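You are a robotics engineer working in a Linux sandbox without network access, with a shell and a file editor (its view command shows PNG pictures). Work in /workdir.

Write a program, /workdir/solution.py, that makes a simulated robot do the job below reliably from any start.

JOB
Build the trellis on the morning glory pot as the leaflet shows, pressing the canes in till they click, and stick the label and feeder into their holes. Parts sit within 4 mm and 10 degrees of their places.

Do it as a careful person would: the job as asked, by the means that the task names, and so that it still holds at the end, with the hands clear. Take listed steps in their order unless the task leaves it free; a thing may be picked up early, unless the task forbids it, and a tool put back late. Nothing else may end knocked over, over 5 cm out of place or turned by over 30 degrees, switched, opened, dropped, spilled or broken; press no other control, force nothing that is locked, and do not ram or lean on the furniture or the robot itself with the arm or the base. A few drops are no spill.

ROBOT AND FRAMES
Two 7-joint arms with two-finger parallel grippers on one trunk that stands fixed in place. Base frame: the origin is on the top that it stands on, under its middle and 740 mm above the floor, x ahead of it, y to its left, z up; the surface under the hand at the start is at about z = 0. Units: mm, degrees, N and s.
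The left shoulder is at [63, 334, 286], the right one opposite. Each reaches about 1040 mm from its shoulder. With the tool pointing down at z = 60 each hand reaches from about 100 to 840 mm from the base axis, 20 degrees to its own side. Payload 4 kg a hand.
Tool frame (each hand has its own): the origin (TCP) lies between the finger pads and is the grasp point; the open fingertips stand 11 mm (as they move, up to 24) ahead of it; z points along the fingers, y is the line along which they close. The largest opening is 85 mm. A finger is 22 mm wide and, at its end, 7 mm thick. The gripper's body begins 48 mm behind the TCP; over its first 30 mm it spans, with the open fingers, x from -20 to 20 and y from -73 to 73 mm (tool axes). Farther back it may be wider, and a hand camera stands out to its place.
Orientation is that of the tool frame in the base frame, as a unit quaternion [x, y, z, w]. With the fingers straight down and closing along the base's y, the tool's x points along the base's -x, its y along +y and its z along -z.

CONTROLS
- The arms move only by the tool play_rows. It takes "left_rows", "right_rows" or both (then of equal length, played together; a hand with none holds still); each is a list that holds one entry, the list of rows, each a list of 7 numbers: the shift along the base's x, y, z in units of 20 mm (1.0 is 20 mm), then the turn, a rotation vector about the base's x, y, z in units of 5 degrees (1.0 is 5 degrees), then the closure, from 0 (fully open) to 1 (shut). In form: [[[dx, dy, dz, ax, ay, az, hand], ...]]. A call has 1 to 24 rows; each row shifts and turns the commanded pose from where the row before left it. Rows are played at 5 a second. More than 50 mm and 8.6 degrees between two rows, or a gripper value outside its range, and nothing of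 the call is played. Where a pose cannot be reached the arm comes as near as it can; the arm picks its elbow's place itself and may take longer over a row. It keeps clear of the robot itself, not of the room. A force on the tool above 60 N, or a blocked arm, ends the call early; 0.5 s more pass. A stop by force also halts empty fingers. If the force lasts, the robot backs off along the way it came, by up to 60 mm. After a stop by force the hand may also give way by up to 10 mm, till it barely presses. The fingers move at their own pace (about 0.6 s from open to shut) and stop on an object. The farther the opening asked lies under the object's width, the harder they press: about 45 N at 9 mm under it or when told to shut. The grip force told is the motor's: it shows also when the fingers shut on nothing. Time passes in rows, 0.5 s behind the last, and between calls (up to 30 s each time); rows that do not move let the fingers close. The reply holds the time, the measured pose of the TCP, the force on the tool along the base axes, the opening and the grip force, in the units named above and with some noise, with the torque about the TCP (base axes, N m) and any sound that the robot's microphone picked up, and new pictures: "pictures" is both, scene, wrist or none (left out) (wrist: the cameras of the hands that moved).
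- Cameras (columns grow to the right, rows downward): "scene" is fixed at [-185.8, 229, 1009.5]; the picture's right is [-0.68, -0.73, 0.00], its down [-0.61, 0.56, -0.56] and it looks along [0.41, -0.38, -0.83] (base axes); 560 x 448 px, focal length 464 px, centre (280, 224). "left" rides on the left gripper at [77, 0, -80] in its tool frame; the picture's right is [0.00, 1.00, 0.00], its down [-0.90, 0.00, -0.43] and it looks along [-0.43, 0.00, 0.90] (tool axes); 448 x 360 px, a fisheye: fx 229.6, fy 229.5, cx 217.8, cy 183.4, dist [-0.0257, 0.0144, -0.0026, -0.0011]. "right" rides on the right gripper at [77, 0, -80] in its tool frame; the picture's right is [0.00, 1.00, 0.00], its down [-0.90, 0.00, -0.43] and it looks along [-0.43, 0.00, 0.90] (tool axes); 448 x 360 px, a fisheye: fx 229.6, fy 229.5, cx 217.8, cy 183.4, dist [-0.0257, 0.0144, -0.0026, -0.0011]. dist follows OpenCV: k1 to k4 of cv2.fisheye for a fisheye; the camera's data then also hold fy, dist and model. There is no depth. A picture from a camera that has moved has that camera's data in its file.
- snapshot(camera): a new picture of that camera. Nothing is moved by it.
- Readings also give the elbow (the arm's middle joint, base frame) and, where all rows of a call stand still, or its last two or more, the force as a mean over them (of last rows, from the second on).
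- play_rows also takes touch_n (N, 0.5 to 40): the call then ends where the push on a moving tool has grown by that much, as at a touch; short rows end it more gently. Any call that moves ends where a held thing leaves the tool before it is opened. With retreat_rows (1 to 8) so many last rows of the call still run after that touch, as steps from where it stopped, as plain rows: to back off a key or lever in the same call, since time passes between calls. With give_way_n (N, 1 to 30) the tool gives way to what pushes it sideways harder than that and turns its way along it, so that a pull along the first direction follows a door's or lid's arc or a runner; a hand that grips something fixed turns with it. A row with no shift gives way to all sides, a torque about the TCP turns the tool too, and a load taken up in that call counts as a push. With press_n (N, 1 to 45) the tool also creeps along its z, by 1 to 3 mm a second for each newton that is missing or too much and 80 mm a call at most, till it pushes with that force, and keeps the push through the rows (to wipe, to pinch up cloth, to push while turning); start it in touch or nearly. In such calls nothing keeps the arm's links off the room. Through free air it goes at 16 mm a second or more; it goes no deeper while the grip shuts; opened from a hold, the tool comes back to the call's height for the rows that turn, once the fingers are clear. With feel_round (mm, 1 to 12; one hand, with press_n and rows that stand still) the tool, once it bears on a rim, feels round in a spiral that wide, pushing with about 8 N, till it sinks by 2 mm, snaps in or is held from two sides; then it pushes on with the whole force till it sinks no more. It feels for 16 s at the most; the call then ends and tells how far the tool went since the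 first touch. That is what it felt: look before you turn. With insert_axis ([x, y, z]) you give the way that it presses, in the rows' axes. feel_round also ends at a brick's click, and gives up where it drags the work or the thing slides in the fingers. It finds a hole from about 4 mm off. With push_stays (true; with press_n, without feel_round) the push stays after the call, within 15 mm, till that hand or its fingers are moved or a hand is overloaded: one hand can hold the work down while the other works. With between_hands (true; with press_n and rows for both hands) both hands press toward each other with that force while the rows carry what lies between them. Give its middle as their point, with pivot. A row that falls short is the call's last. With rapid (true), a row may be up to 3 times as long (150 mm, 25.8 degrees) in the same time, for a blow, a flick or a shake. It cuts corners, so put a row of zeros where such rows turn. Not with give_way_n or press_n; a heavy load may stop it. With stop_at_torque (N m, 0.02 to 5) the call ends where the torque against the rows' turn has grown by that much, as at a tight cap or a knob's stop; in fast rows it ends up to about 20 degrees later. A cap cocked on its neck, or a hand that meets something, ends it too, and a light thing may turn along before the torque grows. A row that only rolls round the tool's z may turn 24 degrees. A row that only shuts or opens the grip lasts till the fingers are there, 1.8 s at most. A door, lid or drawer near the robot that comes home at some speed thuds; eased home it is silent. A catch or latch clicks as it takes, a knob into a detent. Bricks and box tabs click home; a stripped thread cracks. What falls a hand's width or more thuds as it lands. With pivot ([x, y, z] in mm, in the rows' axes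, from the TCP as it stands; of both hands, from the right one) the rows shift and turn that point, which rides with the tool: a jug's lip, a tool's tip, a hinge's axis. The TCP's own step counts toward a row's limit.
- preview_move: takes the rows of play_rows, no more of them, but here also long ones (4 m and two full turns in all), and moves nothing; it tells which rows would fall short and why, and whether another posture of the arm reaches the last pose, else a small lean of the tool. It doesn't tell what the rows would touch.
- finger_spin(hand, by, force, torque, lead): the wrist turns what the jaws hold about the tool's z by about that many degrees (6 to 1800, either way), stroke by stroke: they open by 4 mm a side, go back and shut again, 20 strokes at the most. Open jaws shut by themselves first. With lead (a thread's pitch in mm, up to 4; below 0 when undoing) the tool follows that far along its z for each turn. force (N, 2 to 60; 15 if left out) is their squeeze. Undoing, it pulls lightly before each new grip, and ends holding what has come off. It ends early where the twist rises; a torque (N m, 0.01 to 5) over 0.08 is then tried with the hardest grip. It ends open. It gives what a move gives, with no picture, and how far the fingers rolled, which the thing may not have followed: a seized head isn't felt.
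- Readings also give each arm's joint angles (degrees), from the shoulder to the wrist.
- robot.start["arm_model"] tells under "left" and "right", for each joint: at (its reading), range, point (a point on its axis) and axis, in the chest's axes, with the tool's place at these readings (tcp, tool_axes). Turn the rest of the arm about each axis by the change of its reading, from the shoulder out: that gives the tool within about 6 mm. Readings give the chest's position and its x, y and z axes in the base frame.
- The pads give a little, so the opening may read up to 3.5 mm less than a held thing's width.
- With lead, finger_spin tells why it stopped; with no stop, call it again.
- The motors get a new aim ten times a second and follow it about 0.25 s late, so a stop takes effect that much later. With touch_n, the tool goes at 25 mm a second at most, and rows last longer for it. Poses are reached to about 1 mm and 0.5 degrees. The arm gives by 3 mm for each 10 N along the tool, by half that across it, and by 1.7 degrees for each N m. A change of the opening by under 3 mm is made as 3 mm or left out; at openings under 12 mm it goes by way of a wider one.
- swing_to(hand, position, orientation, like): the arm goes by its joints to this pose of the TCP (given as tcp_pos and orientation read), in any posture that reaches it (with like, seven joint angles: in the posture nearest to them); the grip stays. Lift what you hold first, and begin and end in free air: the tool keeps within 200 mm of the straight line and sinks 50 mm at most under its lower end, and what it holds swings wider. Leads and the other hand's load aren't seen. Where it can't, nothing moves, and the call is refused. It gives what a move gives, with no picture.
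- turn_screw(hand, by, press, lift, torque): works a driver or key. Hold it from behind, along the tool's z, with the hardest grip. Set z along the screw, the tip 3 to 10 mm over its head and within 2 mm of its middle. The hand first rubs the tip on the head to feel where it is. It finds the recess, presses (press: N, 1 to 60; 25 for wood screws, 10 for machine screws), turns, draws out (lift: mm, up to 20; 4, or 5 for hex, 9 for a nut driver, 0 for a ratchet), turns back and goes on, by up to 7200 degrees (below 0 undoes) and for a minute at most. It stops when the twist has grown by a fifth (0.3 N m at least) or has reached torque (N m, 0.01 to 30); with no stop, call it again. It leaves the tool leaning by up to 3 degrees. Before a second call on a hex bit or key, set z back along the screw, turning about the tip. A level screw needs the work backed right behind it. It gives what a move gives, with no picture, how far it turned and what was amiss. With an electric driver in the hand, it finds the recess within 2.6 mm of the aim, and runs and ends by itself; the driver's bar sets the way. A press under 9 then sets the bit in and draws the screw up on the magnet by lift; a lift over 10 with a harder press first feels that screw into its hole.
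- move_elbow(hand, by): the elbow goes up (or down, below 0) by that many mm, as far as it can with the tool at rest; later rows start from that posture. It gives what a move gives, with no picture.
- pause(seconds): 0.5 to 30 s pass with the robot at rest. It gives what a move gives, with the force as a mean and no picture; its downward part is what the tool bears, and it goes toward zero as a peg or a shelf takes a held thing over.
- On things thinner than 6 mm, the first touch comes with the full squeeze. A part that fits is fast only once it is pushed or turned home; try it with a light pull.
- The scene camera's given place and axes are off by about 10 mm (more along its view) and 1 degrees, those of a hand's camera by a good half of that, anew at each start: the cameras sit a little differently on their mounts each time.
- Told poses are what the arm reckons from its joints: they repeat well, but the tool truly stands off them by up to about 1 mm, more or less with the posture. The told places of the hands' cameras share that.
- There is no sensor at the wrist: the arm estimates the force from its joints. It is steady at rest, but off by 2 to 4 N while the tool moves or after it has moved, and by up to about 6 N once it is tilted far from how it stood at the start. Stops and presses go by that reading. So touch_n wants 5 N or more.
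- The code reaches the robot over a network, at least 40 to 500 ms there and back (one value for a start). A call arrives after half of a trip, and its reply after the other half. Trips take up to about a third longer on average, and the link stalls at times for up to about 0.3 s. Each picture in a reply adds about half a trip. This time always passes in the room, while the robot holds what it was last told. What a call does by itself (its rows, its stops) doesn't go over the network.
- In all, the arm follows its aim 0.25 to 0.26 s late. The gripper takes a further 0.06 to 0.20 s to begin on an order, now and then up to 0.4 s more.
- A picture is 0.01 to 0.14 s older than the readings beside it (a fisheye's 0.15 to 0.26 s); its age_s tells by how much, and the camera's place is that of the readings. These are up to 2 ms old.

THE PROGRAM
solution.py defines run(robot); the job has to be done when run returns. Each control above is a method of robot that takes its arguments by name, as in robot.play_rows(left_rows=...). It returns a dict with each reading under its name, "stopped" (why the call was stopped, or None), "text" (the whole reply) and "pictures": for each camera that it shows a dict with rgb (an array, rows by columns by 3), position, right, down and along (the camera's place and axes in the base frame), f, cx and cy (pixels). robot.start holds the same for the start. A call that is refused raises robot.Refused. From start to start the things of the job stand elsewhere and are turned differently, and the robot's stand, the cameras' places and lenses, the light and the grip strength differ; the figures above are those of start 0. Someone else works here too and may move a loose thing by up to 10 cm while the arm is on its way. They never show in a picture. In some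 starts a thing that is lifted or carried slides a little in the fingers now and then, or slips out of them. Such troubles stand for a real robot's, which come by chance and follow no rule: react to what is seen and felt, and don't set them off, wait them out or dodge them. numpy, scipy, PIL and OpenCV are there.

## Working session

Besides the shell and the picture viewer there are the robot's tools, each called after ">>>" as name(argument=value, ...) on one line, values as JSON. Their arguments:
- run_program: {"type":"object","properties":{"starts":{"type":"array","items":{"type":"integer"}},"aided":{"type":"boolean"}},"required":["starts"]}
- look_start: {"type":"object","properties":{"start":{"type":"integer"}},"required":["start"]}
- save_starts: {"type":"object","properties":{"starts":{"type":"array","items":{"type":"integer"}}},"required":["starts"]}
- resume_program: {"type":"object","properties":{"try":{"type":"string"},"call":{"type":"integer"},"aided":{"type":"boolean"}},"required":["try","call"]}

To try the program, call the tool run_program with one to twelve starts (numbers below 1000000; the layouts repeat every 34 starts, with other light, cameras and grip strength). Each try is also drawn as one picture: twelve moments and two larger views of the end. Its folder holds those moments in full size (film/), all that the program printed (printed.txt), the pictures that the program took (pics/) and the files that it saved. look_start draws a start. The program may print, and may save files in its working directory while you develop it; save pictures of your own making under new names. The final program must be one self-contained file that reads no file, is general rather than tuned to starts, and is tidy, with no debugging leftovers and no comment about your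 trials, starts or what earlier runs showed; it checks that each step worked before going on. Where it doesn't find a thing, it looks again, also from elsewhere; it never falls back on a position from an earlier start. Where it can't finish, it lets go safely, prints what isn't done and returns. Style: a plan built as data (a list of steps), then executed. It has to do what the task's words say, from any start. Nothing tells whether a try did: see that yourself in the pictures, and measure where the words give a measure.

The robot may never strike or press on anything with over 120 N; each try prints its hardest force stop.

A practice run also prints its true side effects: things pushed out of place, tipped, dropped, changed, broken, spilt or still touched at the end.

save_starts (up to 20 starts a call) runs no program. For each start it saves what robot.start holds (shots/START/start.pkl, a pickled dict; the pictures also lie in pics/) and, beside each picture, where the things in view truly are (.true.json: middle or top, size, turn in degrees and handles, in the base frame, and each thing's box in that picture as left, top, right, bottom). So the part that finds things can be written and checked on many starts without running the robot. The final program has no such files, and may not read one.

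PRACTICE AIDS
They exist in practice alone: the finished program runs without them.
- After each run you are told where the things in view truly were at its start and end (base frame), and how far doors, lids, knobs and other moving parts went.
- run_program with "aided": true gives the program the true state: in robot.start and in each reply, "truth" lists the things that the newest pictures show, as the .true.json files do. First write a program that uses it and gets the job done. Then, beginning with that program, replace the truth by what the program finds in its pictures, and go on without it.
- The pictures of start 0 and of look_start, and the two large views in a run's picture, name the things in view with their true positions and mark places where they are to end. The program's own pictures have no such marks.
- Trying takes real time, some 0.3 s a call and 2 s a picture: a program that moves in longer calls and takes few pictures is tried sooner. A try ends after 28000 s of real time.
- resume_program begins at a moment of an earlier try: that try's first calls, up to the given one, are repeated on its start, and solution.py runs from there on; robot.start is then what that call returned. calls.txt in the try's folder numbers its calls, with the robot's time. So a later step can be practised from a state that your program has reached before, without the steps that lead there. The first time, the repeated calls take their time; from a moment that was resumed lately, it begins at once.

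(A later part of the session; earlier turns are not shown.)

View /workdir/v/sc0.png

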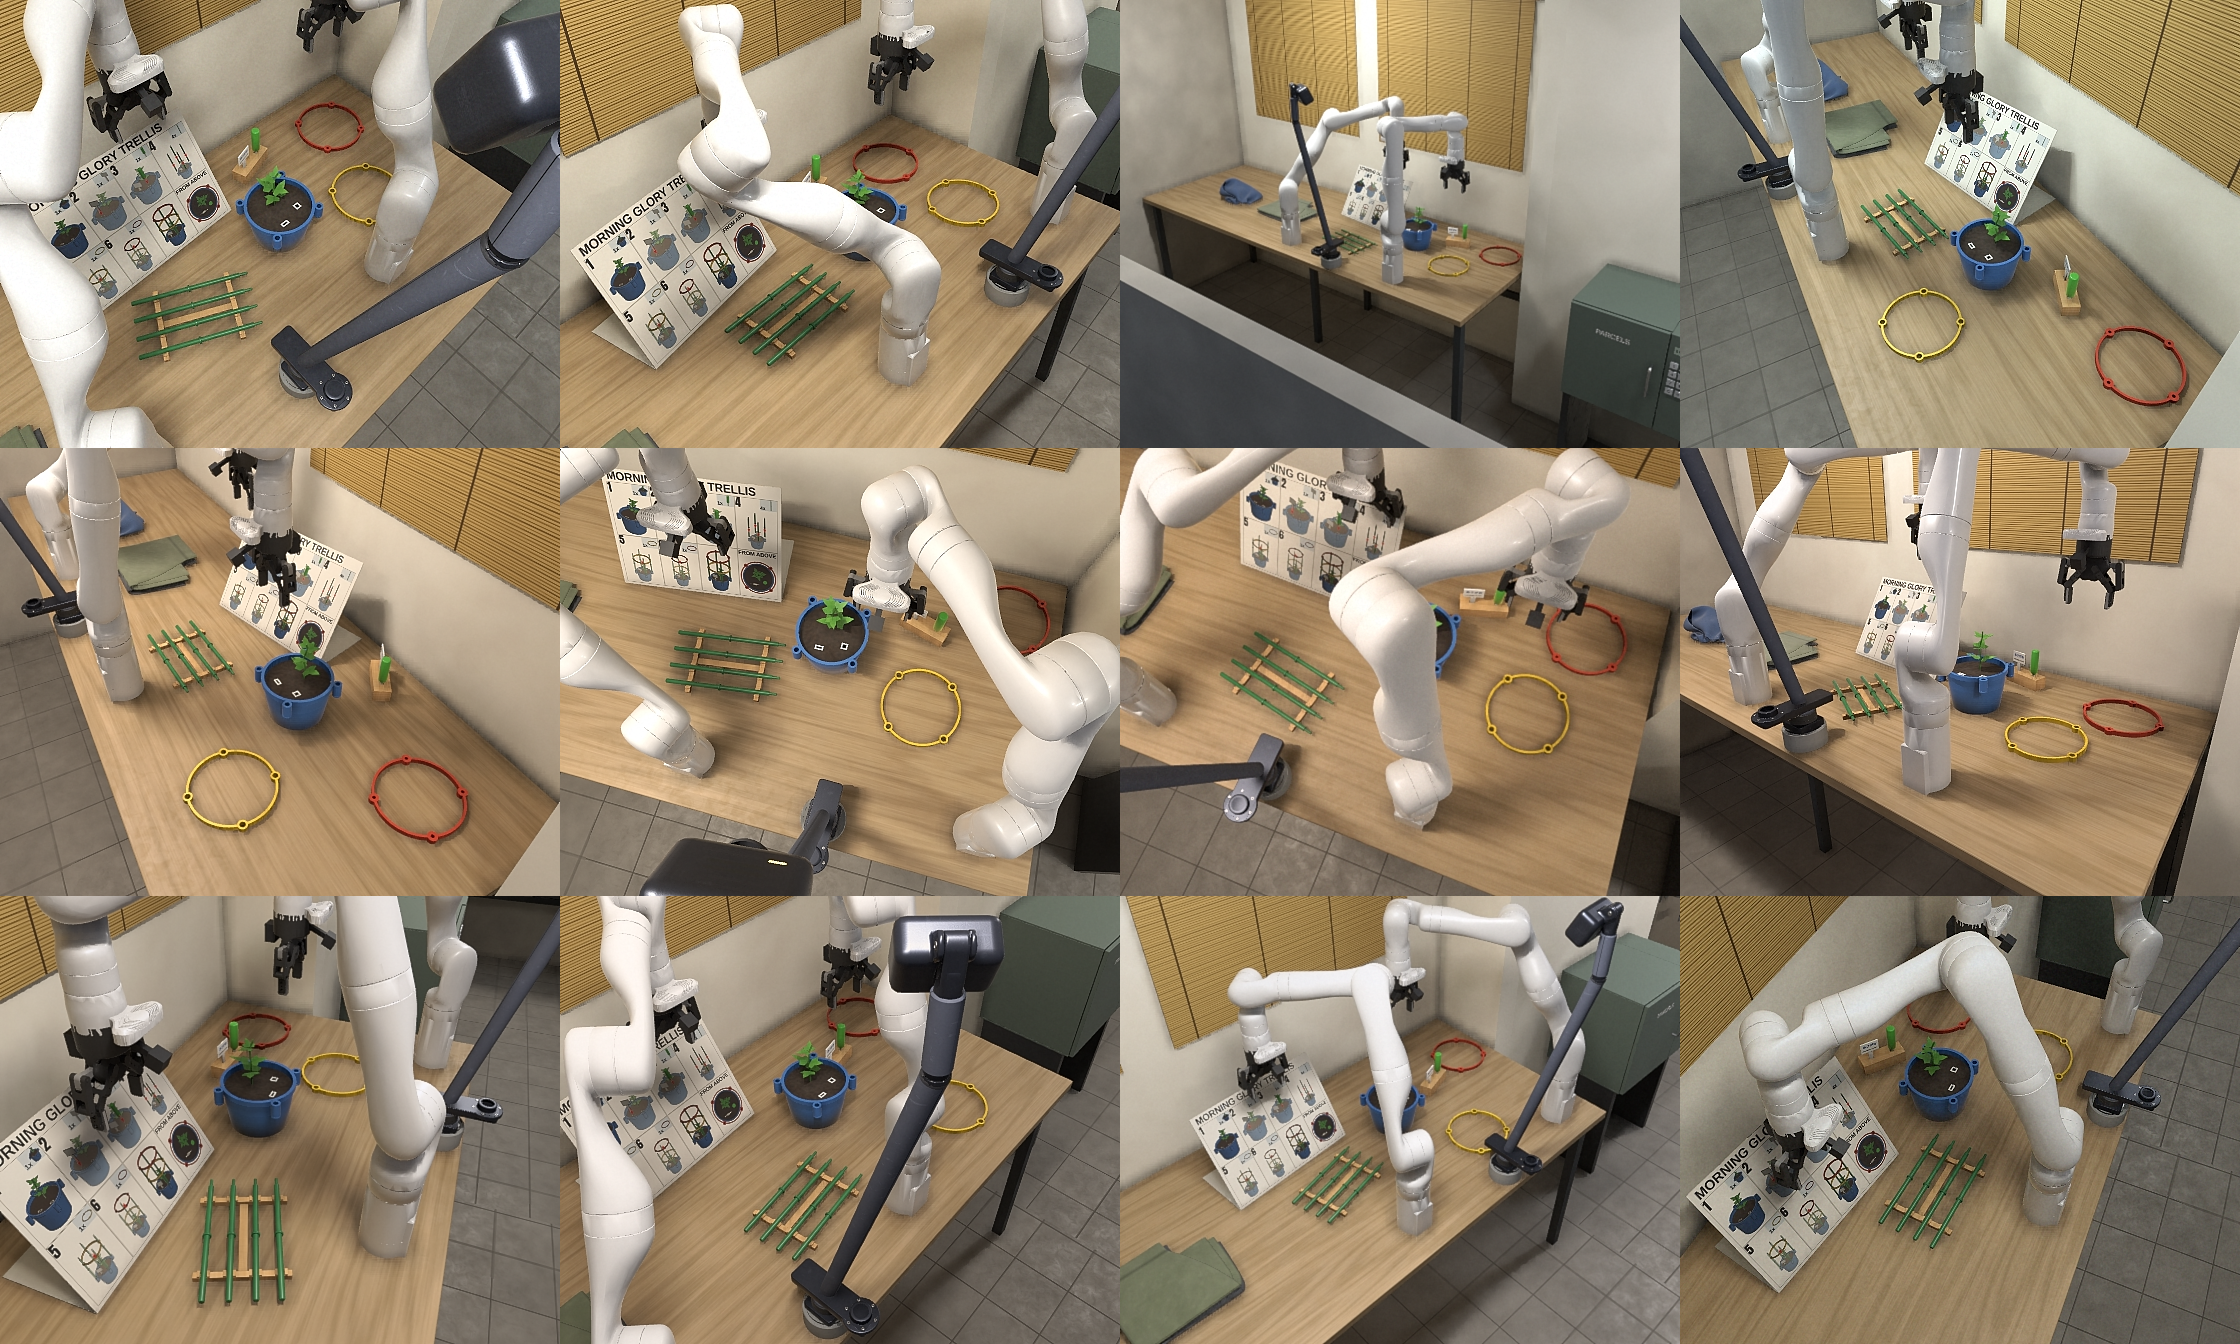

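```bash
cd /workdir; cat > dev/summ.py <<'E'
import json,pickle,glob,numpy as np
for s in range(34):
    T={}
    d=pickle.load(open(f'shots/{s}/start.pkl','rb'))
    for c in ['scene','left','right']:
        for t in json.load(open(f'shots/{s}/pics/000_{c}.true.json'))['things']:
            T[(t['name'],tuple(t['centre']))]=t
    def g(n):
        L=[t for k,t in T.items() if k[0]==n]
        if not L: return '      -       '
        c=np.mean([t['centre'] for t in L],0)
        return '%4d %5d %4d'%(c[0],c[1],sorted(t['yaw'] for t in L)[len(L)//2])
    print('%2d'%s,'L %4d %4d R %4d %4d'%(*d['left_tcp_pos'][:2],*d['right_tcp_pos'][:2]),'|pot',g('morning glory pot'),'|can',g('green cane'),'|lab',g('plant label'),'|Y',g('yellow hoop'),'|R',g('red hoop'),'|lf',g('trellis leaflet'),set(k[0] for k in T)-{'morning glory pot','green cane','plant label','yellow hoop','red hoop','trellis leaflet','plant feeder','label block','cane rest'} or '')
E
python3 dev/summ.py
```

```text
 0 L  460   -2 R  448 -473 |pot  305  -210  -90 |can  257    86  -25 |lab  507  -265  -71 |Y  232  -464  179 |R  478  -571   86 |lf  520    57  -87 
 1 L  447  394 R  375  -25 |pot  355    90  -90 |can  323   377    0 |lab  571    65  -71 |Y  252  -212   18 |R  527  -224 -148 |lf  561   475  -81 
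 2 L  457  -45 R  333 -472 |pot  405  -210  -90 |can  214    73   -7 |lab  525  -349  -70 |Y  312  -466  -81 |R  550  -610   -9 |lf  547   151  -97 
 3 L  453  -75 R  374 -502 |pot  405  -610  -90 |can  273  -336    8 |lab  547  -748 -116 |Y  177  -683  108 |R  562 -1009  139 |lf  598  -263  -77 
 4 L  537  -81 R  377 -543 |pot  405  -610  -90 |can  248  -297    3 |lab  658  -611 -124 |Y  170  -741  122 |R  498  -949  -70 |lf  572  -278  -75 
 5 L  413  352 R  376  -20 |pot  405    90  -90 |can  297   331    7 |lab  529   -92 -107 |Y  314  -155    2 |R  603  -333  -93 |lf  568   474  -83 
 6 L  541  -48 R  411 -427 |pot  405  -210  -90 |can  217    69  -12 |lab  571  -291  -74 |Y  349  -501  -89 |R  586  -584  -81 |lf  573   109  -93 
 7 L  459  -23 R  463 -475 |pot  405  -210  -90 |can  240    57  -28 |lab  622  -222 -104 |Y  343  -454  -71 |R  559  -565  -45 |lf  560   172  -96 
 8 L  467  476 R  375  -27 |pot  405    90  -90 |can  300   423   23 |lab  566   -62  -93 |Y  279  -160  -67 |R  569  -300  165 |lf  553   435  -90 
 9 L  455  -65 R  416 -536 |pot  405  -410  -90 |can  215  -167    8 |lab  483  -557  -77 |Y  146  -654  -46 |R  584  -800   26 |lf  600   -79  -85 
10 L  498  470 R  459    5 |pot  405    90  -90 |can  307   395   14 |lab  440  -116  -71 |Y  178   -75 -176 |R  507  -337  -87 |lf  543   462  -85 
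11 L  455  590 R  375   18 |pot  405   140  -90 |can  304   387   -4 |lab  624   103 -128 |Y  225  -110  -78 |R  547  -172  111 |lf  559   521 -100 
12 L  456  429 R  374   23 |pot  405   140  -90 |can  298   398   -1 |lab  581    50 -107 |Y  301  -103  -79 |R  581  -192  -21 |lf  638   501  -91 
13 L  370  -66 R  382 -449 |pot  355  -260  -90 |can  203    58  -13 |lab  436  -397  -84 |Y  186  -587  -45 |R  458  -621  -84 |lf  572    93  -94 
14 L  409  358 R  375  -28 |pot  405    90  -90 |can  306   354  -10 |lab  579    -8 -117 |Y  262  -157 -175 |R  558  -264   79 |lf  562   476  -84 
15 L  435  450 R  376    1 |pot  405    90  -90 |can  238   368   -6 |lab  603    56  -93 |Y  352  -209   90 |R  611  -295 -103 |lf  581   490  -86 
16 L  426  460 R  371   58 |pot  405   140  -90 |can  266   400   -3 |lab  560   145  -89 |Y  242  -122   95 |R  542  -221 -152 |lf  540   468  -89 
17 L  458  -38 R  417 -459 |pot  405  -210  -90 |can  218    72  -12 |lab  611  -301  -76 |Y  223  -510   86 |R  551  -532  -72 |lf  563   118  -82 
18 L  458  416 R  375   23 |pot  405    90  -90 |can  364   434  -20 |lab  591    44  -89 |Y  337  -178    0 |R  604  -223  -52 |lf  616   479  -92 
19 L  487  394 R  373  -43 |pot  405    90  -90 |can  320   372   24 |lab  528    39  -88 |Y  295  -162 -110 |R  546  -259   94 |lf  604   428  -92 
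20 L  474  468 R  376    6 |pot  405    90  -90 |can  287   338   18 |lab  564    16  -64 |Y  345  -135  170 |R  605  -288  -26 |lf  612   482  -99 
21 L  390  490 R  375  -21 |pot  405    90  -90 |can  294   395    8 |lab  604    44  -59 |Y  271  -146  162 |R  552  -231 -166 |lf  548   462  -86 
22 L  542  -31 R  455 -515 |pot  355  -260  -90 |can  224    54  -22 |lab  518  -280  -94 |Y  220  -481  -86 |R  473  -552  -66 |lf  523   142  -77 
23 L  322  328 R  457  -43 |pot  405    90  -90 |can  296   328    5 |lab  598   -17  -62 |Y  257  -139  100 |R  543  -290  141 |lf  598   459 -100 
24 L  375  535 R  376    2 |pot  355   140  -90 |can  263   384    5 |lab  499    31 -101 |Y  230  -122 -101 |R  464  -206   -1 |lf  524   535 -102 
25 L  423  480 R  376   12 |pot  355    90  -90 |can  292   379   11 |lab  530    19 -120 |Y  193  -163  -89 |R  489  -223  174 |lf  528   493  -89 
26 L  456  430 R  375   20 |pot  405    90  -90 |can  342   435    3 |lab  613    10  -98 |Y  286  -158  -68 |R  562  -309 -113 |lf  623   434  -88 
27 L  428  505 R  376   -8 |pot  405    90  -90 |can  269   338   13 |lab  547    20  -55 |Y  178   -90  102 |R  591  -290  -14 |lf  546   458  -92 
28 L  359  286 R  373  -44 |pot  405    90  -90 |can  317   351  -30 |lab  631    59 -109 |Y  327  -120  -86 |R  593  -306  160 |lf  613   442  -91 
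29 L  459   -9 R  345 -303 |pot  405  -210  -90 |can  229    90  -22 |lab  565  -238 -108 |Y  296  -417  -84 |R  591  -559 -121 |lf  542   180  -93 
30 L  396  372 R  376  -12 |pot  405   140  -90 |can  373   404   -1 |lab  545     8  -85 |Y  268   -90 -160 |R  568  -209  180 |lf  595   477  -91 
31 L  397  371 R  374  -42 |pot  405    90  -90 |can  411   413    5 |lab  574   -17 -121 |Y  206  -129   10 |R  552  -224   -3 |lf  630   286  -92 
32 L  459  452 R  376    8 |pot  405    90  -90 |can  320   425  -23 |lab  576    -6  -53 |Y  327  -181  -87 |R  596  -214  -97 |lf  609   320  -89 
33 L  459   10 R  407 -535 |pot  405  -210  -90 |can  223    68  -31 |lab  559  -293  -69 |Y  327  -501 -177 |R  605  -561   13 |lf  612   135  -92 
```

>>> look_start(start=5)

```text
time: 0.0
left_tcp_pos: [413.9, 352.8, 352.1]
left_orientation: [0.0, 1.0, 0.0, 0.001]
left_contact_force: [0.0, 0.0, 0.0]
left_wrist_torque: [0.0, 0.0, 0.0]
left_grip_width: 85.1
left_finger_force: 0.0
left_joint angles: [112.7, -33.1, 78.8, 93.7, 32.5, 92.9, 145.9]
left_elbow: [157.0, 533.2, 642.0]
right_tcp_pos: [376.0, -20.6, 337.7]
right_orientation: [0.001, 1.0, 0.0, 0.0]
right_contact_force: [0.0, 0.0, 0.0]
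right_wrist_torque: [0.0, 0.0, 0.0]
right_grip_width: 85.1
right_finger_force: 0.0
right_joint angles: [44.3, 18.0, 0.1, 79.0, 0.0, 83.0, 135.7]
right_elbow: [156.9, -243.0, 686.1]
chest position: [-0.1, -0.2, 285.8]
chest axes: [[1.0, -0.0002, 0.0], [0.0002, 1.0, 0.0], [0.0, 0.0, 1.0]]
pictures: runs/003_start5/pics/000_scene.png, runs/003_start5/pics/000_right.png, runs/003_start5/pics/000_left.png
```

View /workdir/runs/003_start5/pics/000_scene.png

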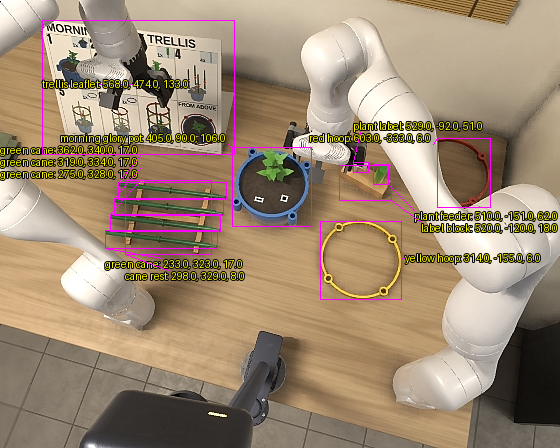

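```bash
cd /workdir; python3 -c "
from PIL import Image
for k in range(1,3):
  pass
W=Image.new('RGB',(448*4,360*4))
for i,s in enumerate([0,1,2,3,4,5,8,9]):
    W.paste(Image.open(f'shots/{s}/pics/000_right.png'),(448*(2*(i%2)),360*(i//2)))
    W.paste(Image.open(f'shots/{s}/pics/000_left.png'),(448*(2*(i%2)+1),360*(i//2)))
W.save('v/a.png')
"
```

```text
(no output)
```

View /workdir/v/a.png

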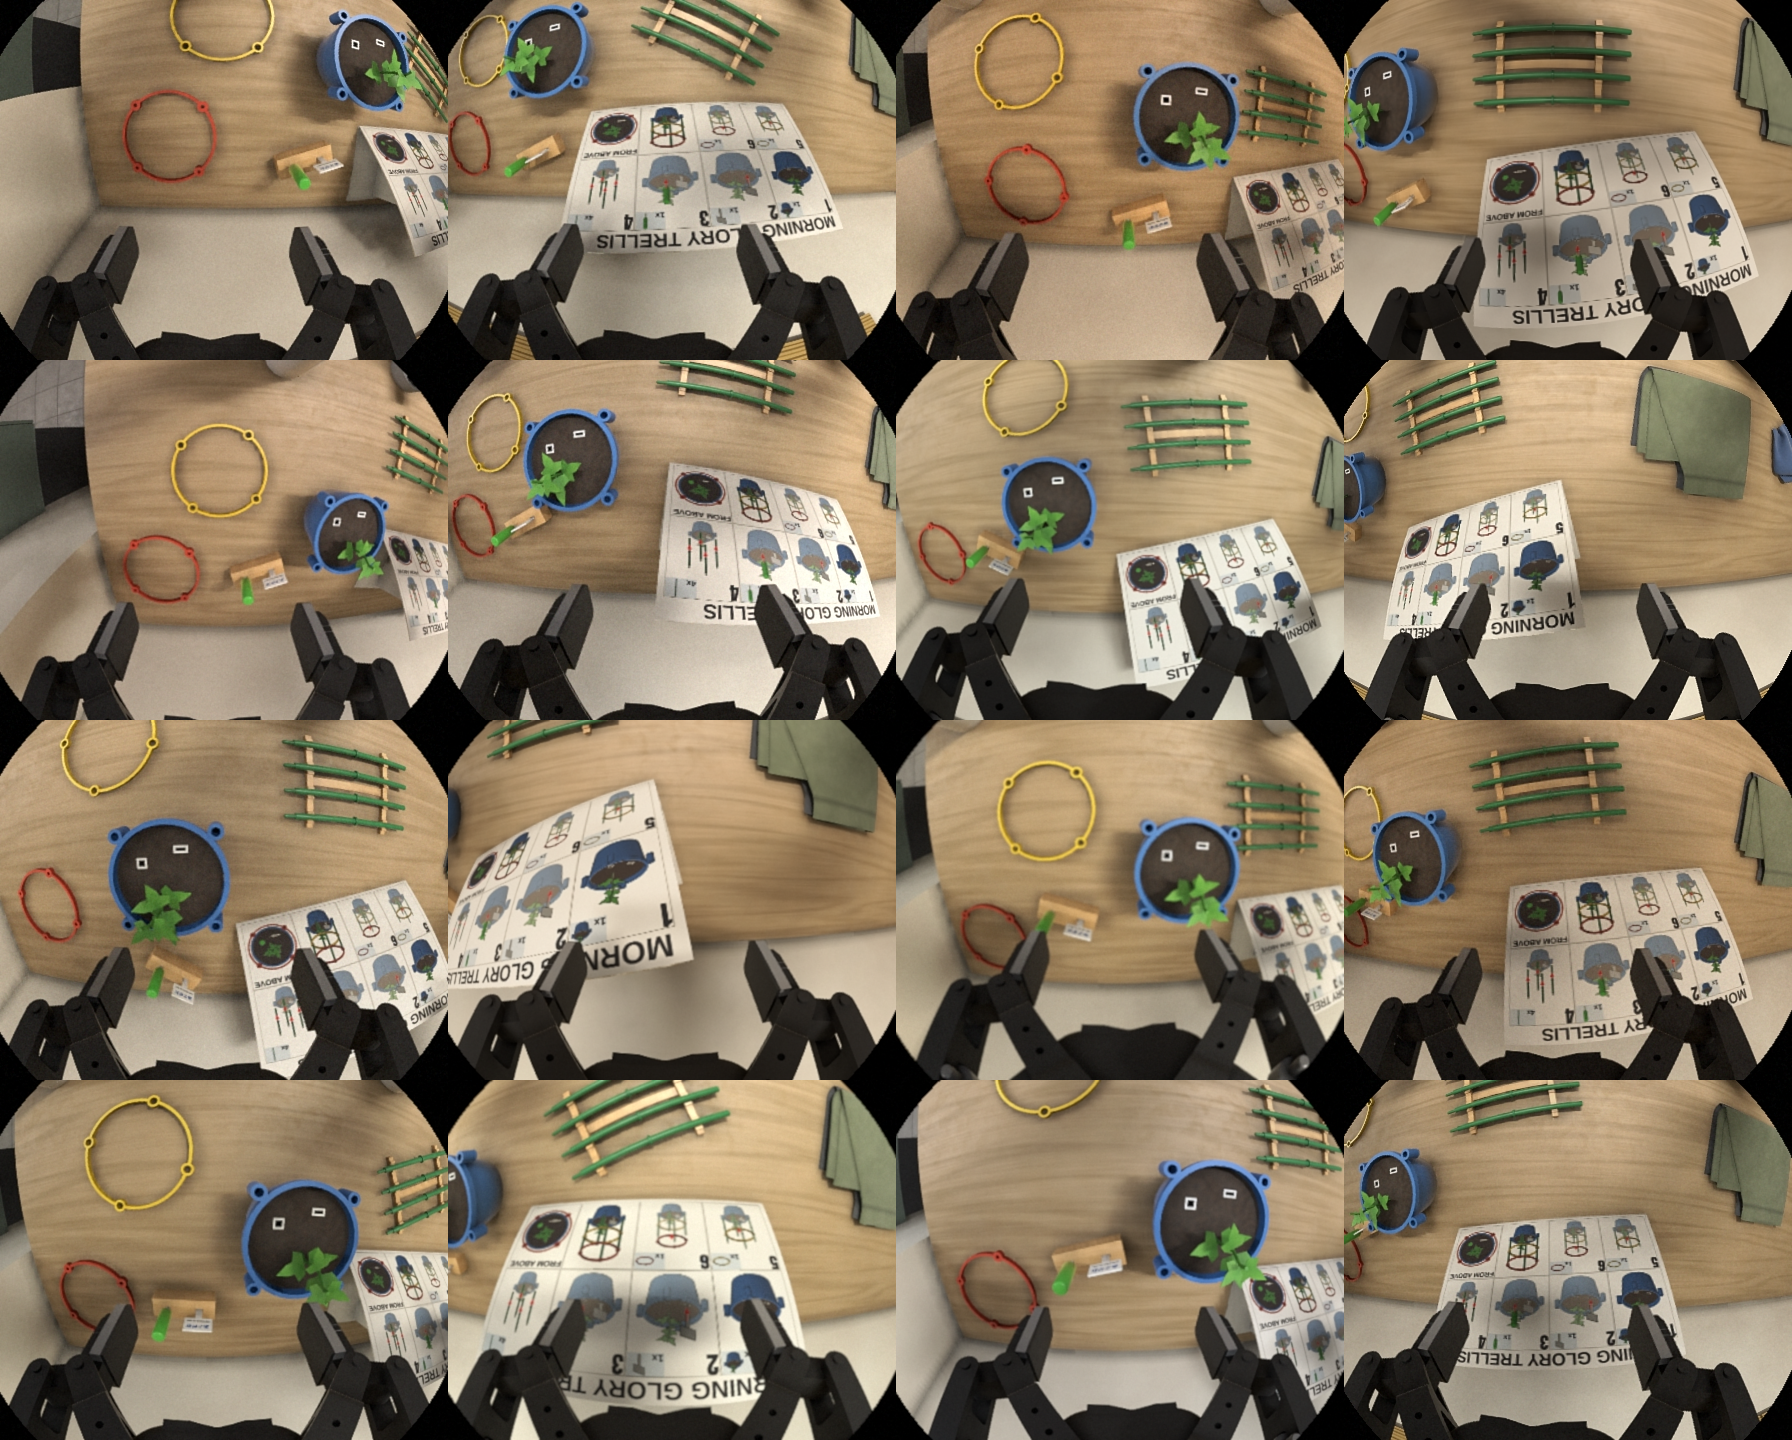

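```bash
cd /workdir; cat > dev/lib0.py <<'E'
import numpy as np, cv2, pickle, json
from scipy.spatial.transform import Rotation as Rot
DOWN = np.array([[-1.,0,0],[0,1,0],[0,0,-1]])
CAMP = np.array([77.,0,-80])
CAMR = np.array([[0,1,0],[-0.9026,0,-0.4306],[-0.4306,0,0.9026]]).T
def rz(d): return Rot.from_euler('z',d,degrees=True).as_matrix()
def ry(d): return Rot.from_euler('y',d,degrees=True).as_matrix()
def rx(d): return Rot.from_euler('x',d,degrees=True).as_matrix()
class Bot:
    def __init__(s, robot):
        s.r=robot; s.last=robot.start; s.grip={'left':0.,'right':0.}; s.log=[]
        s.truth=robot.start.get('truth')
    def pose(s,h):
        return np.array(s.last[h+'_tcp_pos'],float), Rot.from_quat(s.last[h+'_orientation']).as_matrix()
    def note(s,r,tag=''):
        s.last={**s.last,**r}
        return r
    def rows(s,h,p,R,step=40,ang=7.5,g=None):
        p0,R0=s.pose(h)
        if p is None: p=p0
        if R is None: R=R0
        d=np.array(p)-p0; w=Rot.from_matrix(R@R0.T).as_rotvec(degrees=True)
        n=int(max(1,np.ceil(np.linalg.norm(d)/step),np.ceil(np.linalg.norm(w)/ang)))
        return [[*(d/n/20),*(w/n/5),s.grip[h] if g is None else g]]*n
    def move(s,h,p=None,R=None,step=40,ang=7.5,**kw):
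        rows=s.rows(h,p,R,step,ang)
        for i in range(0,len(rows),24):
            r=s.note(s.r.play_rows(**{h+'_rows':[[list(map(float,x)) for x in rows[i:i+24]]]},**kw))
            if r['stopped']: break
        s.show(h,r)
        return r
    def show(s,h,r,tag=''):
        print(tag,h,'t',r['time'],r[h+'_tcp_pos'],np.round(Rot.from_quat(r[h+'_orientation']).as_matrix()[:,2],3),'F',r[h+'_contact_force'],'T',r[h+'_wrist_torque'],'w',r[h+'_grip_width'],r[h+'_finger_force'],'q',r[h+'_joint angles'],'stop',r['stopped'])
        extra=[l for l in r['text'].split('\n') if not l.startswith(('left_','right_','chest','time'))]
        if extra: print('    ',extra)
    def setgrip(s,h,g,n=1):
        s.grip[h]=g
        r=s.note(s.r.play_rows(**{h+'_rows':[[[0,0,0,0,0,0,g]]*n]})); s.show(h,r,'grip'); return r
    def snap(s,h,name):
        r=s.r.snapshot(camera=h)
        pic=r['pictures'][h]
        s.log.append((name,h,pic,{k:v for k,v in s.last.items() if k not in('pictures','arm_model')},r.get('truth')))
        pickle.dump(s.log,open('log.pkl','wb'))
        return pic
    def campose(s,eye,target,yaw=None):
        a=np.array(target,float)-eye; a/=np.linalg.norm(a)
        if yaw is None: yaw=np.degrees(np.arctan2(a[1],a[0]))
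        right=rz(yaw)@np.array([0,1.,0]); right-=a*(a@right); right/=np.linalg.norm(right)
        C=np.column_stack([right,np.cross(a,right),a])
        R=C@np.linalg.inv(CAMR); R=Rot.from_matrix(R).as_matrix()
        return np.array(eye)-R@CAMP,R
    def T(s,name):
        L=[]
        for t in (s.truth if isinstance(s.truth,list) else sum([v if isinstance(v,list) else v['things'] for v in s.truth.values()],[])):
            if t['name']==name and t['centre'] not in [x['centre'] for x in L]: L.append(t)
        return L
E
cat > dev/e1.py <<'E'
def run(robot):
    b=Bot(robot)
    print(robot.start.get('truth'))
    print([a for a in dir(robot) if not a.startswith('_')])
    Y=rz(7); c=np.array([568,474,0.])
    n=Y@np.array([-0.89,0,0.45]); up=Y@np.array([0.45,0,0.89]); lf=Y@np.array([0,1.,0])
    mid=c+Y@np.array([-30,0,133])
    h='left'
    p,R=b.campose(mid+n*270,mid,7); b.move(h,p+[0,0,80],R); b.move(h,p,R); b.snap(h,'leaf')
    for v in (60,-55):
      for u in ((150,50,-50,-150) if v>0 else (-150,-50,50,150)):
        t=mid+lf*u+up*v
        p,R=b.campose(t+n*150,t,7); b.move(h,p,R); b.snap(h,'leaf')
    b.move(h,[300,330,300],DOWN)
    b.move(h,[360,330,150],DOWN); b.snap(h,'canes')
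    b.move(h,[330,230,80],DOWN); b.snap(h,'canes')
    b.move(h,[330,330,80],DOWN); b.snap(h,'canes')
    b.move(h,[330,430,80],DOWN); b.snap(h,'canes')
    b.move(h,[330,430,300],DOWN)
    h='right'
    b.move(h,[400,90,300],DOWN); b.snap(h,'pot')
    p,R=b.campose(np.array([250,50,250]),[400,90,100],0); b.move(h,p,R); b.snap(h,'pot')
    b.move(h,[314,-155,300],DOWN)
    b.move(h,[344,-155,100],DOWN); b.snap(h,'yellow')
    p,R=b.campose(np.array([380,-90,160]),[520,-120,60],-17); b.move(h,p,R); b.snap(h,'block')
    b.move(h,[400,-200,300],DOWN)
    b.move(h,[603,-333,300],DOWN)
    b.move(h,[623,-333,100],DOWN); b.snap(h,'red')
    b.move(h,[603,-333,300],DOWN)
E
cat dev/lib0.py dev/e1.py > solution.py
```

```text
(no output)
```

>>> run_program(starts=[5], aided=true)

```text
start 5: the program ran to its end; ended at 55 s after 43 calls; force stops 0; side effects: none; picture: runs/004_start5/film.png
truly, at the start (base frame, mm): yellow hoop middle [314.0, -155.0, 6.0], turned 2.0 degrees; red hoop middle [603.0, -333.0, 6.0], turned -93.0 degrees; plant label middle [529.0, -92.0, 51.0], turned -107.0 degrees; plant feeder middle [510.0, -151.0, 62.0], turned -107.0 degrees; green cane middle [233.0, 323.0, 17.0], turned -173.0 degrees; green cane middle [275.0, 328.0, 17.0], turned 7.0 degrees; green cane middle [319.0, 334.0, 17.0], turned 7.0 degrees; green cane middle [362.0, 340.0, 17.0], turned 7.0 degrees; morning glory pot middle [405.0, 90.0, 106.0], turned -90.0 degrees; trellis leaflet middle [568.0, 474.0, 133.0], turned -83.0 degrees; label block middle [520.0, -120.0, 18.0], turned -107.0 degrees; cane rest middle [298.0, 329.0, 8.0], turned -83.0 degrees
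truly, at the end (base frame, mm): yellow hoop middle [314.0, -155.0, 6.0], turned 2.0 degrees; red hoop middle [603.0, -333.0, 6.0], turned -93.0 degrees; plant label middle [529.0, -92.0, 51.0], turned -107.0 degrees; plant feeder middle [510.0, -151.0, 62.0], turned -107.0 degrees; green cane middle [233.0, 323.0, 17.0], turned -173.0 degrees; green cane middle [275.0, 328.0, 17.0], turned 7.0 degrees; green cane middle [319.0, 334.0, 17.0], turned 7.0 degrees; green cane middle [362.0, 340.0, 17.0], turned 7.0 degrees; cane rest middle [298.0, 329.0, 8.0], turned -83.0 degrees; trellis leaflet middle [568.0, 474.0, 133.0], turned -83.0 degrees; label block middle [520.0, -120.0, 18.0], turned -107.0 degrees; morning glory pot middle [405.0, 89.0, 106.0], turned -89.0 degrees
147.4] stop None
     ["left joints allow a turn about the tool's z of: [50.0, -360.0]"]
 left t 31.7 [329.2, 430.3, 300.2] [ 0.004  0.006 -1.   ] F [1.5, 0.9, 0.6] T [-0.14, 0.14, -0.11] w 85.1 0.2 q [83.7, -34.1, 67.5, 111.2, 31.7, 84.2, 156.2] stop None
     ["left joints allow a turn about the tool's z of: [60.0, -360.0]"]
 right t 33.7 [400.1, 89.0, 301.2] [ 0.  0. -1.] F [-1.2, 1.0, -1.4] T [-0.07, -0.27, -0.03] w 85.1 0.2 q [49.7, 32.7, -2.0, 62.8, 1.1, 84.6, 128.3] stop None
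     ["right joints allow a turn about the tool's z of: [340.0, -50.0]"]
 right t 36.3 [348.0, 70.8, 200.9] [ 0.323  0.168 -0.931] F [-0.5, 0.2, 0.1] T [0.07, -0.07, 0.01] w 85.1 0.1 q [58.4, 20.6, -4.0, 106.9, 22.6, 37.0, 108.3] stop None
     ["right joints allow a turn about the tool's z of: [340.0, -100.0]"]
 right t 38.6 [314.0, -155.4, 300.7] [ 0.004  0.008 -1.   ] F [-0.7, 0.5, 0.8] T [0.01, -0.17, -0.04] w 85.1 0.1 q [31.2, 1.0, -2.9, 106.8, -0.2, 71.8, 145.7] stop None
     ["right joints allow a turn about the tool's z of: [320.0, -30.0]"]
 right t 40.6 [344.0, -155.0, 99.8] [ 0.    -0.012 -1.   ] F [-0.8, -0.3, 0.5] T [0.09, -0.37, 0.13] w 85.1 0.1 q [31.6, 23.0, -0.4, 124.0, 1.3, 33.3, 147.1] stop None
     ["right joints allow a turn about the tool's z of: [360.0, -100.0]"]
 right t 43.3 [482.7, -114.7, 128.4] [ 0.487 -0.076 -0.87 ] F [-1.1, 2.3, -1.4] T [-0.32, -0.36, -0.15] w 85.1 0.0 q [66.4, 29.6, 34.4, 120.8, 21.2, 14.3, 107.5] stop None
     ["right joints allow a turn about the tool's z of: [360.0, -110.0]"]
 right t 46.2 [400.4, -199.2, 299.6] [ 0.002  0.    -1.   ] F [1.1, 0.8, -0.9] T [-0.14, -0.03, -0.01] w 85.1 0.1 q [31.3, 8.6, 12.2, 98.7, -1.8, 72.9, 161.4] stop None
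     ["right joints allow a turn about the tool's z of: [360.0, -10.0]"]
 right t 49.0 [602.7, -332.1, 301.1] [-0.002 -0.002 -1.   ] F [-0.6, 0.3, 0.1] T [0.15, -0.25, 0.07] w 85.1 0.0 q [-6.5, 33.8, -12.2, 61.6, 6.8, 85.3, 175.5] stop None
     ["right joints allow a turn about the tool's z of: [360.0, 0.0]"]
 right t 51.7 [622.6, -334.1, 100.5] [-0.     0.002 -1.   ] F [1.2, -0.8, 2.3] T [0.17, 0.07, -0.02] w 85.1 0.0 q [-12.5, 47.7, -22.5, 77.2, 19.2, 58.8, 166.9] stop None
     ["right joints allow a turn about the tool's z of: [360.0, -30.0]"]
 right t 54.6 [602.8, -332.4, 298.8] [-0.002 -0.008 -1.   ] F [0.8, 0.7, 0.9] T [-0.07, -0.07, -0.16] w 85.1 0.0 q [-13.0, 35.7, -26.4, 61.5, 15.5, 86.1, 169.7] stop None
     ["right joints allow a turn about the tool's z of: [360.0, -10.0]"]
```

```bash
cd /workdir; ls runs/004_start5 runs/004_start5/pics; head -c 3500 runs/004_start5/printed.txt; cat runs/004_start5/calls.txt | head -20; python3 -c "
import pickle
from PIL import Image
L=pickle.load(open('runs/004_start5/log.pkl','rb'))
W=Image.new('RGB',(448*4,360*2))
for i,l in enumerate(L[1:9]):
    W.paste(Image.fromarray(l[2]['rgb']).rotate(180),(448*(i%4),360*(i//4)))
W.save('v/a.png')
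Image.fromarray(L[0][2]['rgb']).rotate(180).resize((448*3,360*3),Image.LANCZOS).save('v/b.png')
"
```

```text
runs/004_start5:
calls.txt
film
film.png
log.pkl
pics
printed.txt
solution.py

runs/004_start5/pics:
000_left.json
000_left.png
000_right.json
000_right.png
000_scene.json
000_scene.png
003_left.json
003_left.png
006_left.json
006_left.png
008_left.json
008_left.png
010_left.json
010_left.png
013_left.json
013_left.png
015_left.json
015_left.png
017_left.json
017_left.png
020_left.json
020_left.png
022_left.json
022_left.png
026_left.json
026_left.png
028_left.json
028_left.png
031_left.json
031_left.png
033_left.json
033_left.png
037_right.json
037_right.png
039_right.json
039_right.png
043_right.json
043_right.png
045_right.json
045_right.png
051_right.json
051_right.png
[{'name': 'yellow hoop', 'centre': [314.0, -155.0, 6.0], 'size': [193.0, 193.0, 12.0], 'yaw': 2.0, 'tilt': 0, 'foot_top_z': [0.0, 12.0]}, {'name': 'red hoop', 'centre': [603.0, -333.0, 6.0], 'size': [193.0, 193.0, 12.0], 'yaw': -93.0, 'tilt': 0, 'foot_top_z': [0.0, 12.0]}, {'name': 'plant label', 'centre': [529.0, -92.0, 51.0], 'size': [50.0, 3.0, 89.0], 'yaw': -107.0, 'tilt': 0, 'foot_top_z': [6.0, 95.0]}, {'name': 'plant feeder', 'centre': [510.0, -151.0, 62.0], 'size': [23.0, 23.0, 112.0], 'yaw': -107.0, 'tilt': 2, 'foot_top_z': [6.0, 118.0]}, {'name': 'green cane', 'centre': [233.0, 323.0, 17.0], 'size': [17.0, 17.0, 275.0], 'yaw': -173.0, 'tilt': 90, 'foot_top_z': [7.0, 27.0]}, {'name': 'green cane', 'centre': [275.0, 328.0, 17.0], 'size': [17.0, 17.0, 275.0], 'yaw': 7.0, 'tilt': 90, 'foot_top_z': [7.0, 27.0]}, {'name': 'green cane', 'centre': [319.0, 334.0, 17.0], 'size': [17.0, 17.0, 275.0], 'yaw': 7.0, 'tilt': 90, 'foot_top_z': [7.0, 27.0]}, {'name': 'green cane', 'centre': [362.0, 340.0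, 17.0], 'size': [17.0, 17.0, 275.0], 'yaw': 7.0, 'tilt': 90, 'foot_top_z': [7.0, 27.0]}, {'name': 'morning glory pot', 'centre': [405.0, 90.0, 106.0], 'size': [166.0, 166.0, 211.0], 'yaw': -90.0, 'tilt': 0, 'foot_top_z': [0.0, 211.0]}, {'name': 'trellis leaflet', 'centre': [568.0, 474.0, 133.0], 'size': [420.0, 193.0, 265.0], 'yaw': -83.0, 'tilt': 0, 'foot_top_z': [0.0, 265.0]}, {'name': 'label block', 'centre': [520.0, -120.0, 18.0], 'size': [120.0, 44.0, 36.0], 'yaw': -107.0, 'tilt': 0, 'foot_top_z': [0.0, 36.0]}, {'name': 'cane rest', 'centre': [298.0, 329.0, 8.0], 'size': [182.0, 170.0, 16.0], 'yaw': -83.0, 'tilt': 0, 'foot_top_z': [0.0, 16.0]}]
['Refused', 'start']
 left t 1.8 [408.5, 454.5, 318.0] [ 0.608  0.073 -0.791] F [2.1, 1.2, 3.0] T [-0.23, 0.37, -0.08] w 85.1 0.1 q [69.8, -45.9, 48.5, 129.2, 60.7, 58.9, 130.0] stop None
     ["left joints allow a turn about the tool's z of: [60.0, -360.0]"]
 left t 2.9 [408.4, 454.3, 238.9] [ 0.608  0.073 -0.791] F [1.7, 2.9, 1.5] T [-0.34, 0.16, -0.22] w 85.1 0.0 q [73.3, -44.4, 62.9, 140.7, 77.2, 45.9, 116.9] stop None
     ["left joints allow a turn about the tool's z of: [60.0, -360.0]"]
 left t 5.2 [522.9, 619.9, 236.4] [ 0.605  0.073 -0.793] F [2.9, 1.5, 2.3] T [-0.22, 0.46, -0.14] w 85.1 0.1 q [84.4, -59.7, 82.9, 111.3, 77.2, 51.4, 149.8] stop None
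     ["left joints allow a turn about the tool's z of: [30.0, -360.0]"]
 left t 7.4 [535.5, 521.1, 238.0] [ 0.604  0.081 -0.793] F [1.2, 2.8, 1.5] T [-0.37, 0.11, -0.16] w 85.1 0.0 q [92.6, -51.5, 83.5, 120.1, 83.0, 49.2, 128.1] stop None
     ["left joints allow a turn about the tool's z of: [40.0, -360.0]"]
 left t 8.9 [547.4, 420.9, 238.0] [ 0.608  0.077 -0.79 ] F [2.2, 2.6, 0.6] T [-0.39, 0.25, -0.15] w 85.1 0.1 q [105.8, -43.7, 86.0, 124.4, 86.6, 49.3, 108.3] stop None
     ["left joints allow a turn about the tool's z of: [60.0, -360.0]"]
 left t 10.5 [559.6, 322.0, 238.3] [ 0.608  0.075 -0.79 ] F [2.6, 2.0, 1.6] T [-0.26, 0.47, -0.09] w 85.1 0.1 q [124.5, -38.6, 91.7, 123.3, 87.1, 53.0, 94.1] stop None
     ["left joints allow a turn about the tool's z of: [80.0, -310.0]"]
 left t 12.0 [509.0, 315.8, 135.3] [ 0.61   0.067 -0.789] F [3.2, 2.0, 2.9] T [-0.18, 0.58, -0.04] w 85.1 0.0 q [134.3, -47.9, 103.7, 140.1, 113.5, 58.8, 64.6] stop None
     ["left joints allow a turn about the tool's z of: [160.0, -260.0]"]
 left t 14.5 [497.1, 413.9, 135.0] [ 0.606  0.08  -0.792] F [-0.2, 1.9, 1.9] T [-0.27, 0.02, -0.12] w 85.1 0.1 q [112.9, -48.7, 1021 1.8 s play_rows
2 2.9 s play_rows
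3 3.0 s snapshot
4 5.2 s play_rows
5 5.3 s snapshot
6 7.4 s play_rows
7 7.6 s snapshot
8 8.9 s play_rows
9 9.1 s snapshot
10 10.5 s play_rows
11 10.6 s snapshot
12 12.0 s play_rows
13 12.2 s snapshot
14 14.5 s play_rows
15 14.6 s snapshot
16 16.7 s play_rows
17 16.9 s snapshot
18 18.5 s play_rows
19 18.7 s snapshot
20 22.4 s play_rows
```

View /workdir/v/a.png

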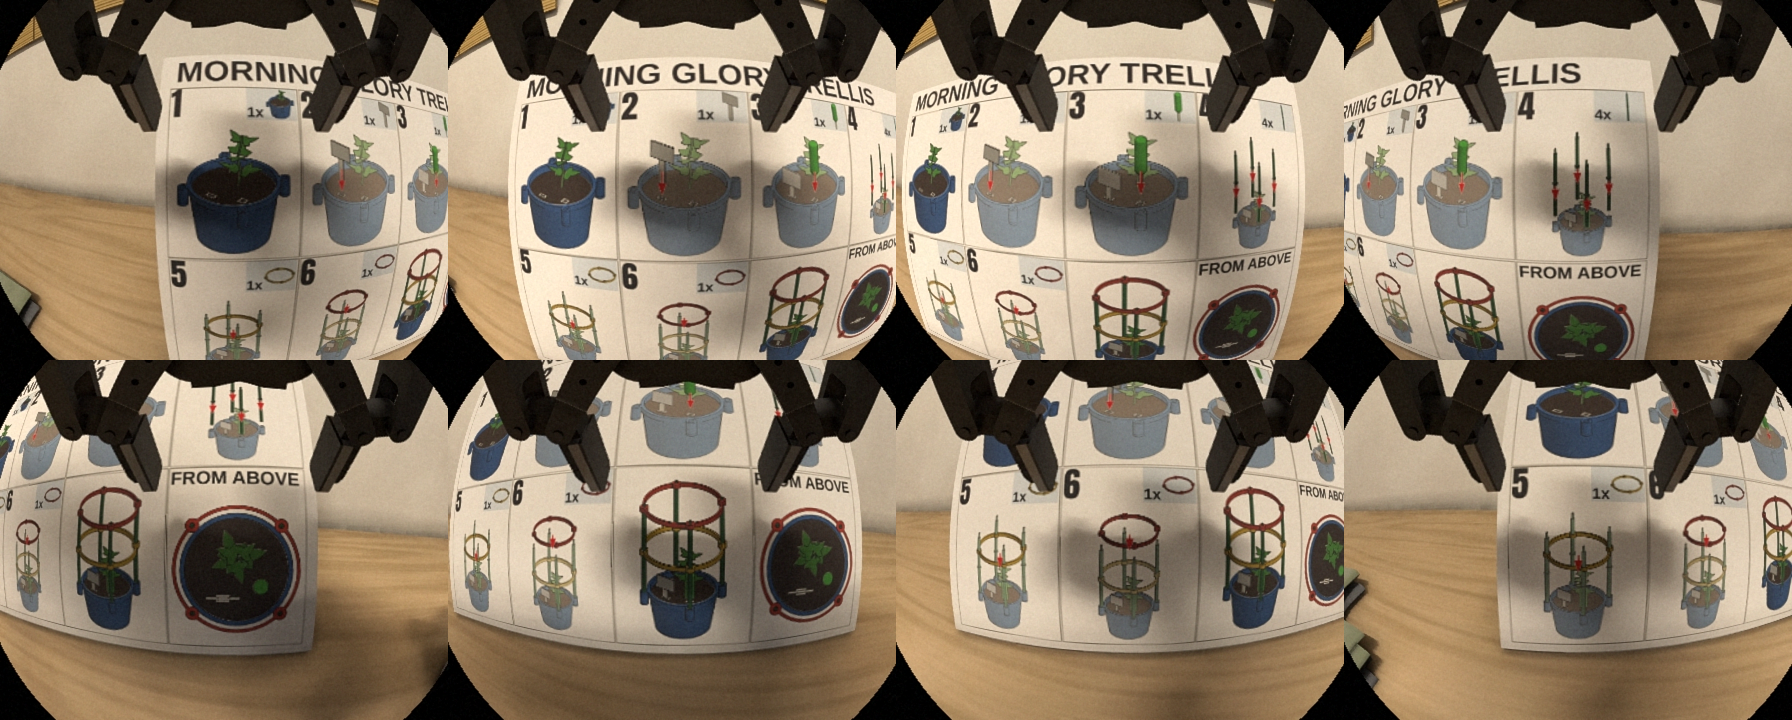

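View /workdir/runs/004_start5/film.png

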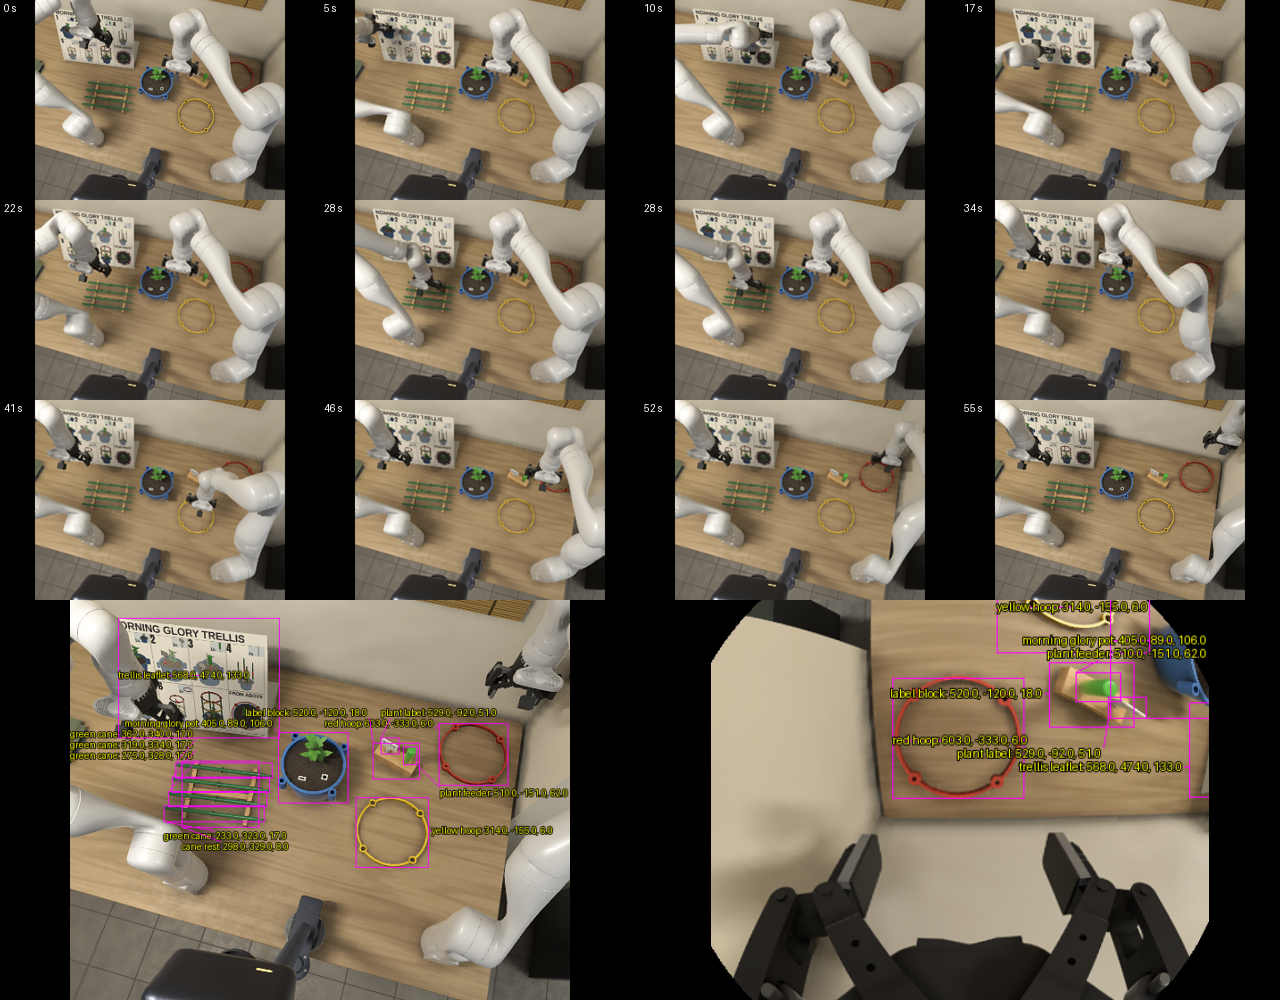

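```bash
cd /workdir; python3 -c "
import pickle,numpy as np
from PIL import Image
L=pickle.load(open('runs/004_start5/log.pkl','rb'))
W=Image.new('RGB',(600*4,680*2))
for i,l in enumerate(L[1:9]):
    im=(255*(l[2]['rgb']/255.)**0.7).astype('uint8')
    W.paste(Image.fromarray(im).rotate(180).crop((155,100,305,270)).resize((600,680),Image.LANCZOS),(600*(i%4),680*(i//4)))
W.resize((1920,1088),Image.LANCZOS).save('v/a.png')
W=Image.new('RGB',(672*3,540*3))
for i,l in enumerate(L[9:]):
    W.paste(Image.fromarray(l[2]['rgb']).resize((672,540),Image.LANCZOS),(672*(i%3),540*(i//3)))
W.save('v/b.png')
"
```

```text
(no output)
```

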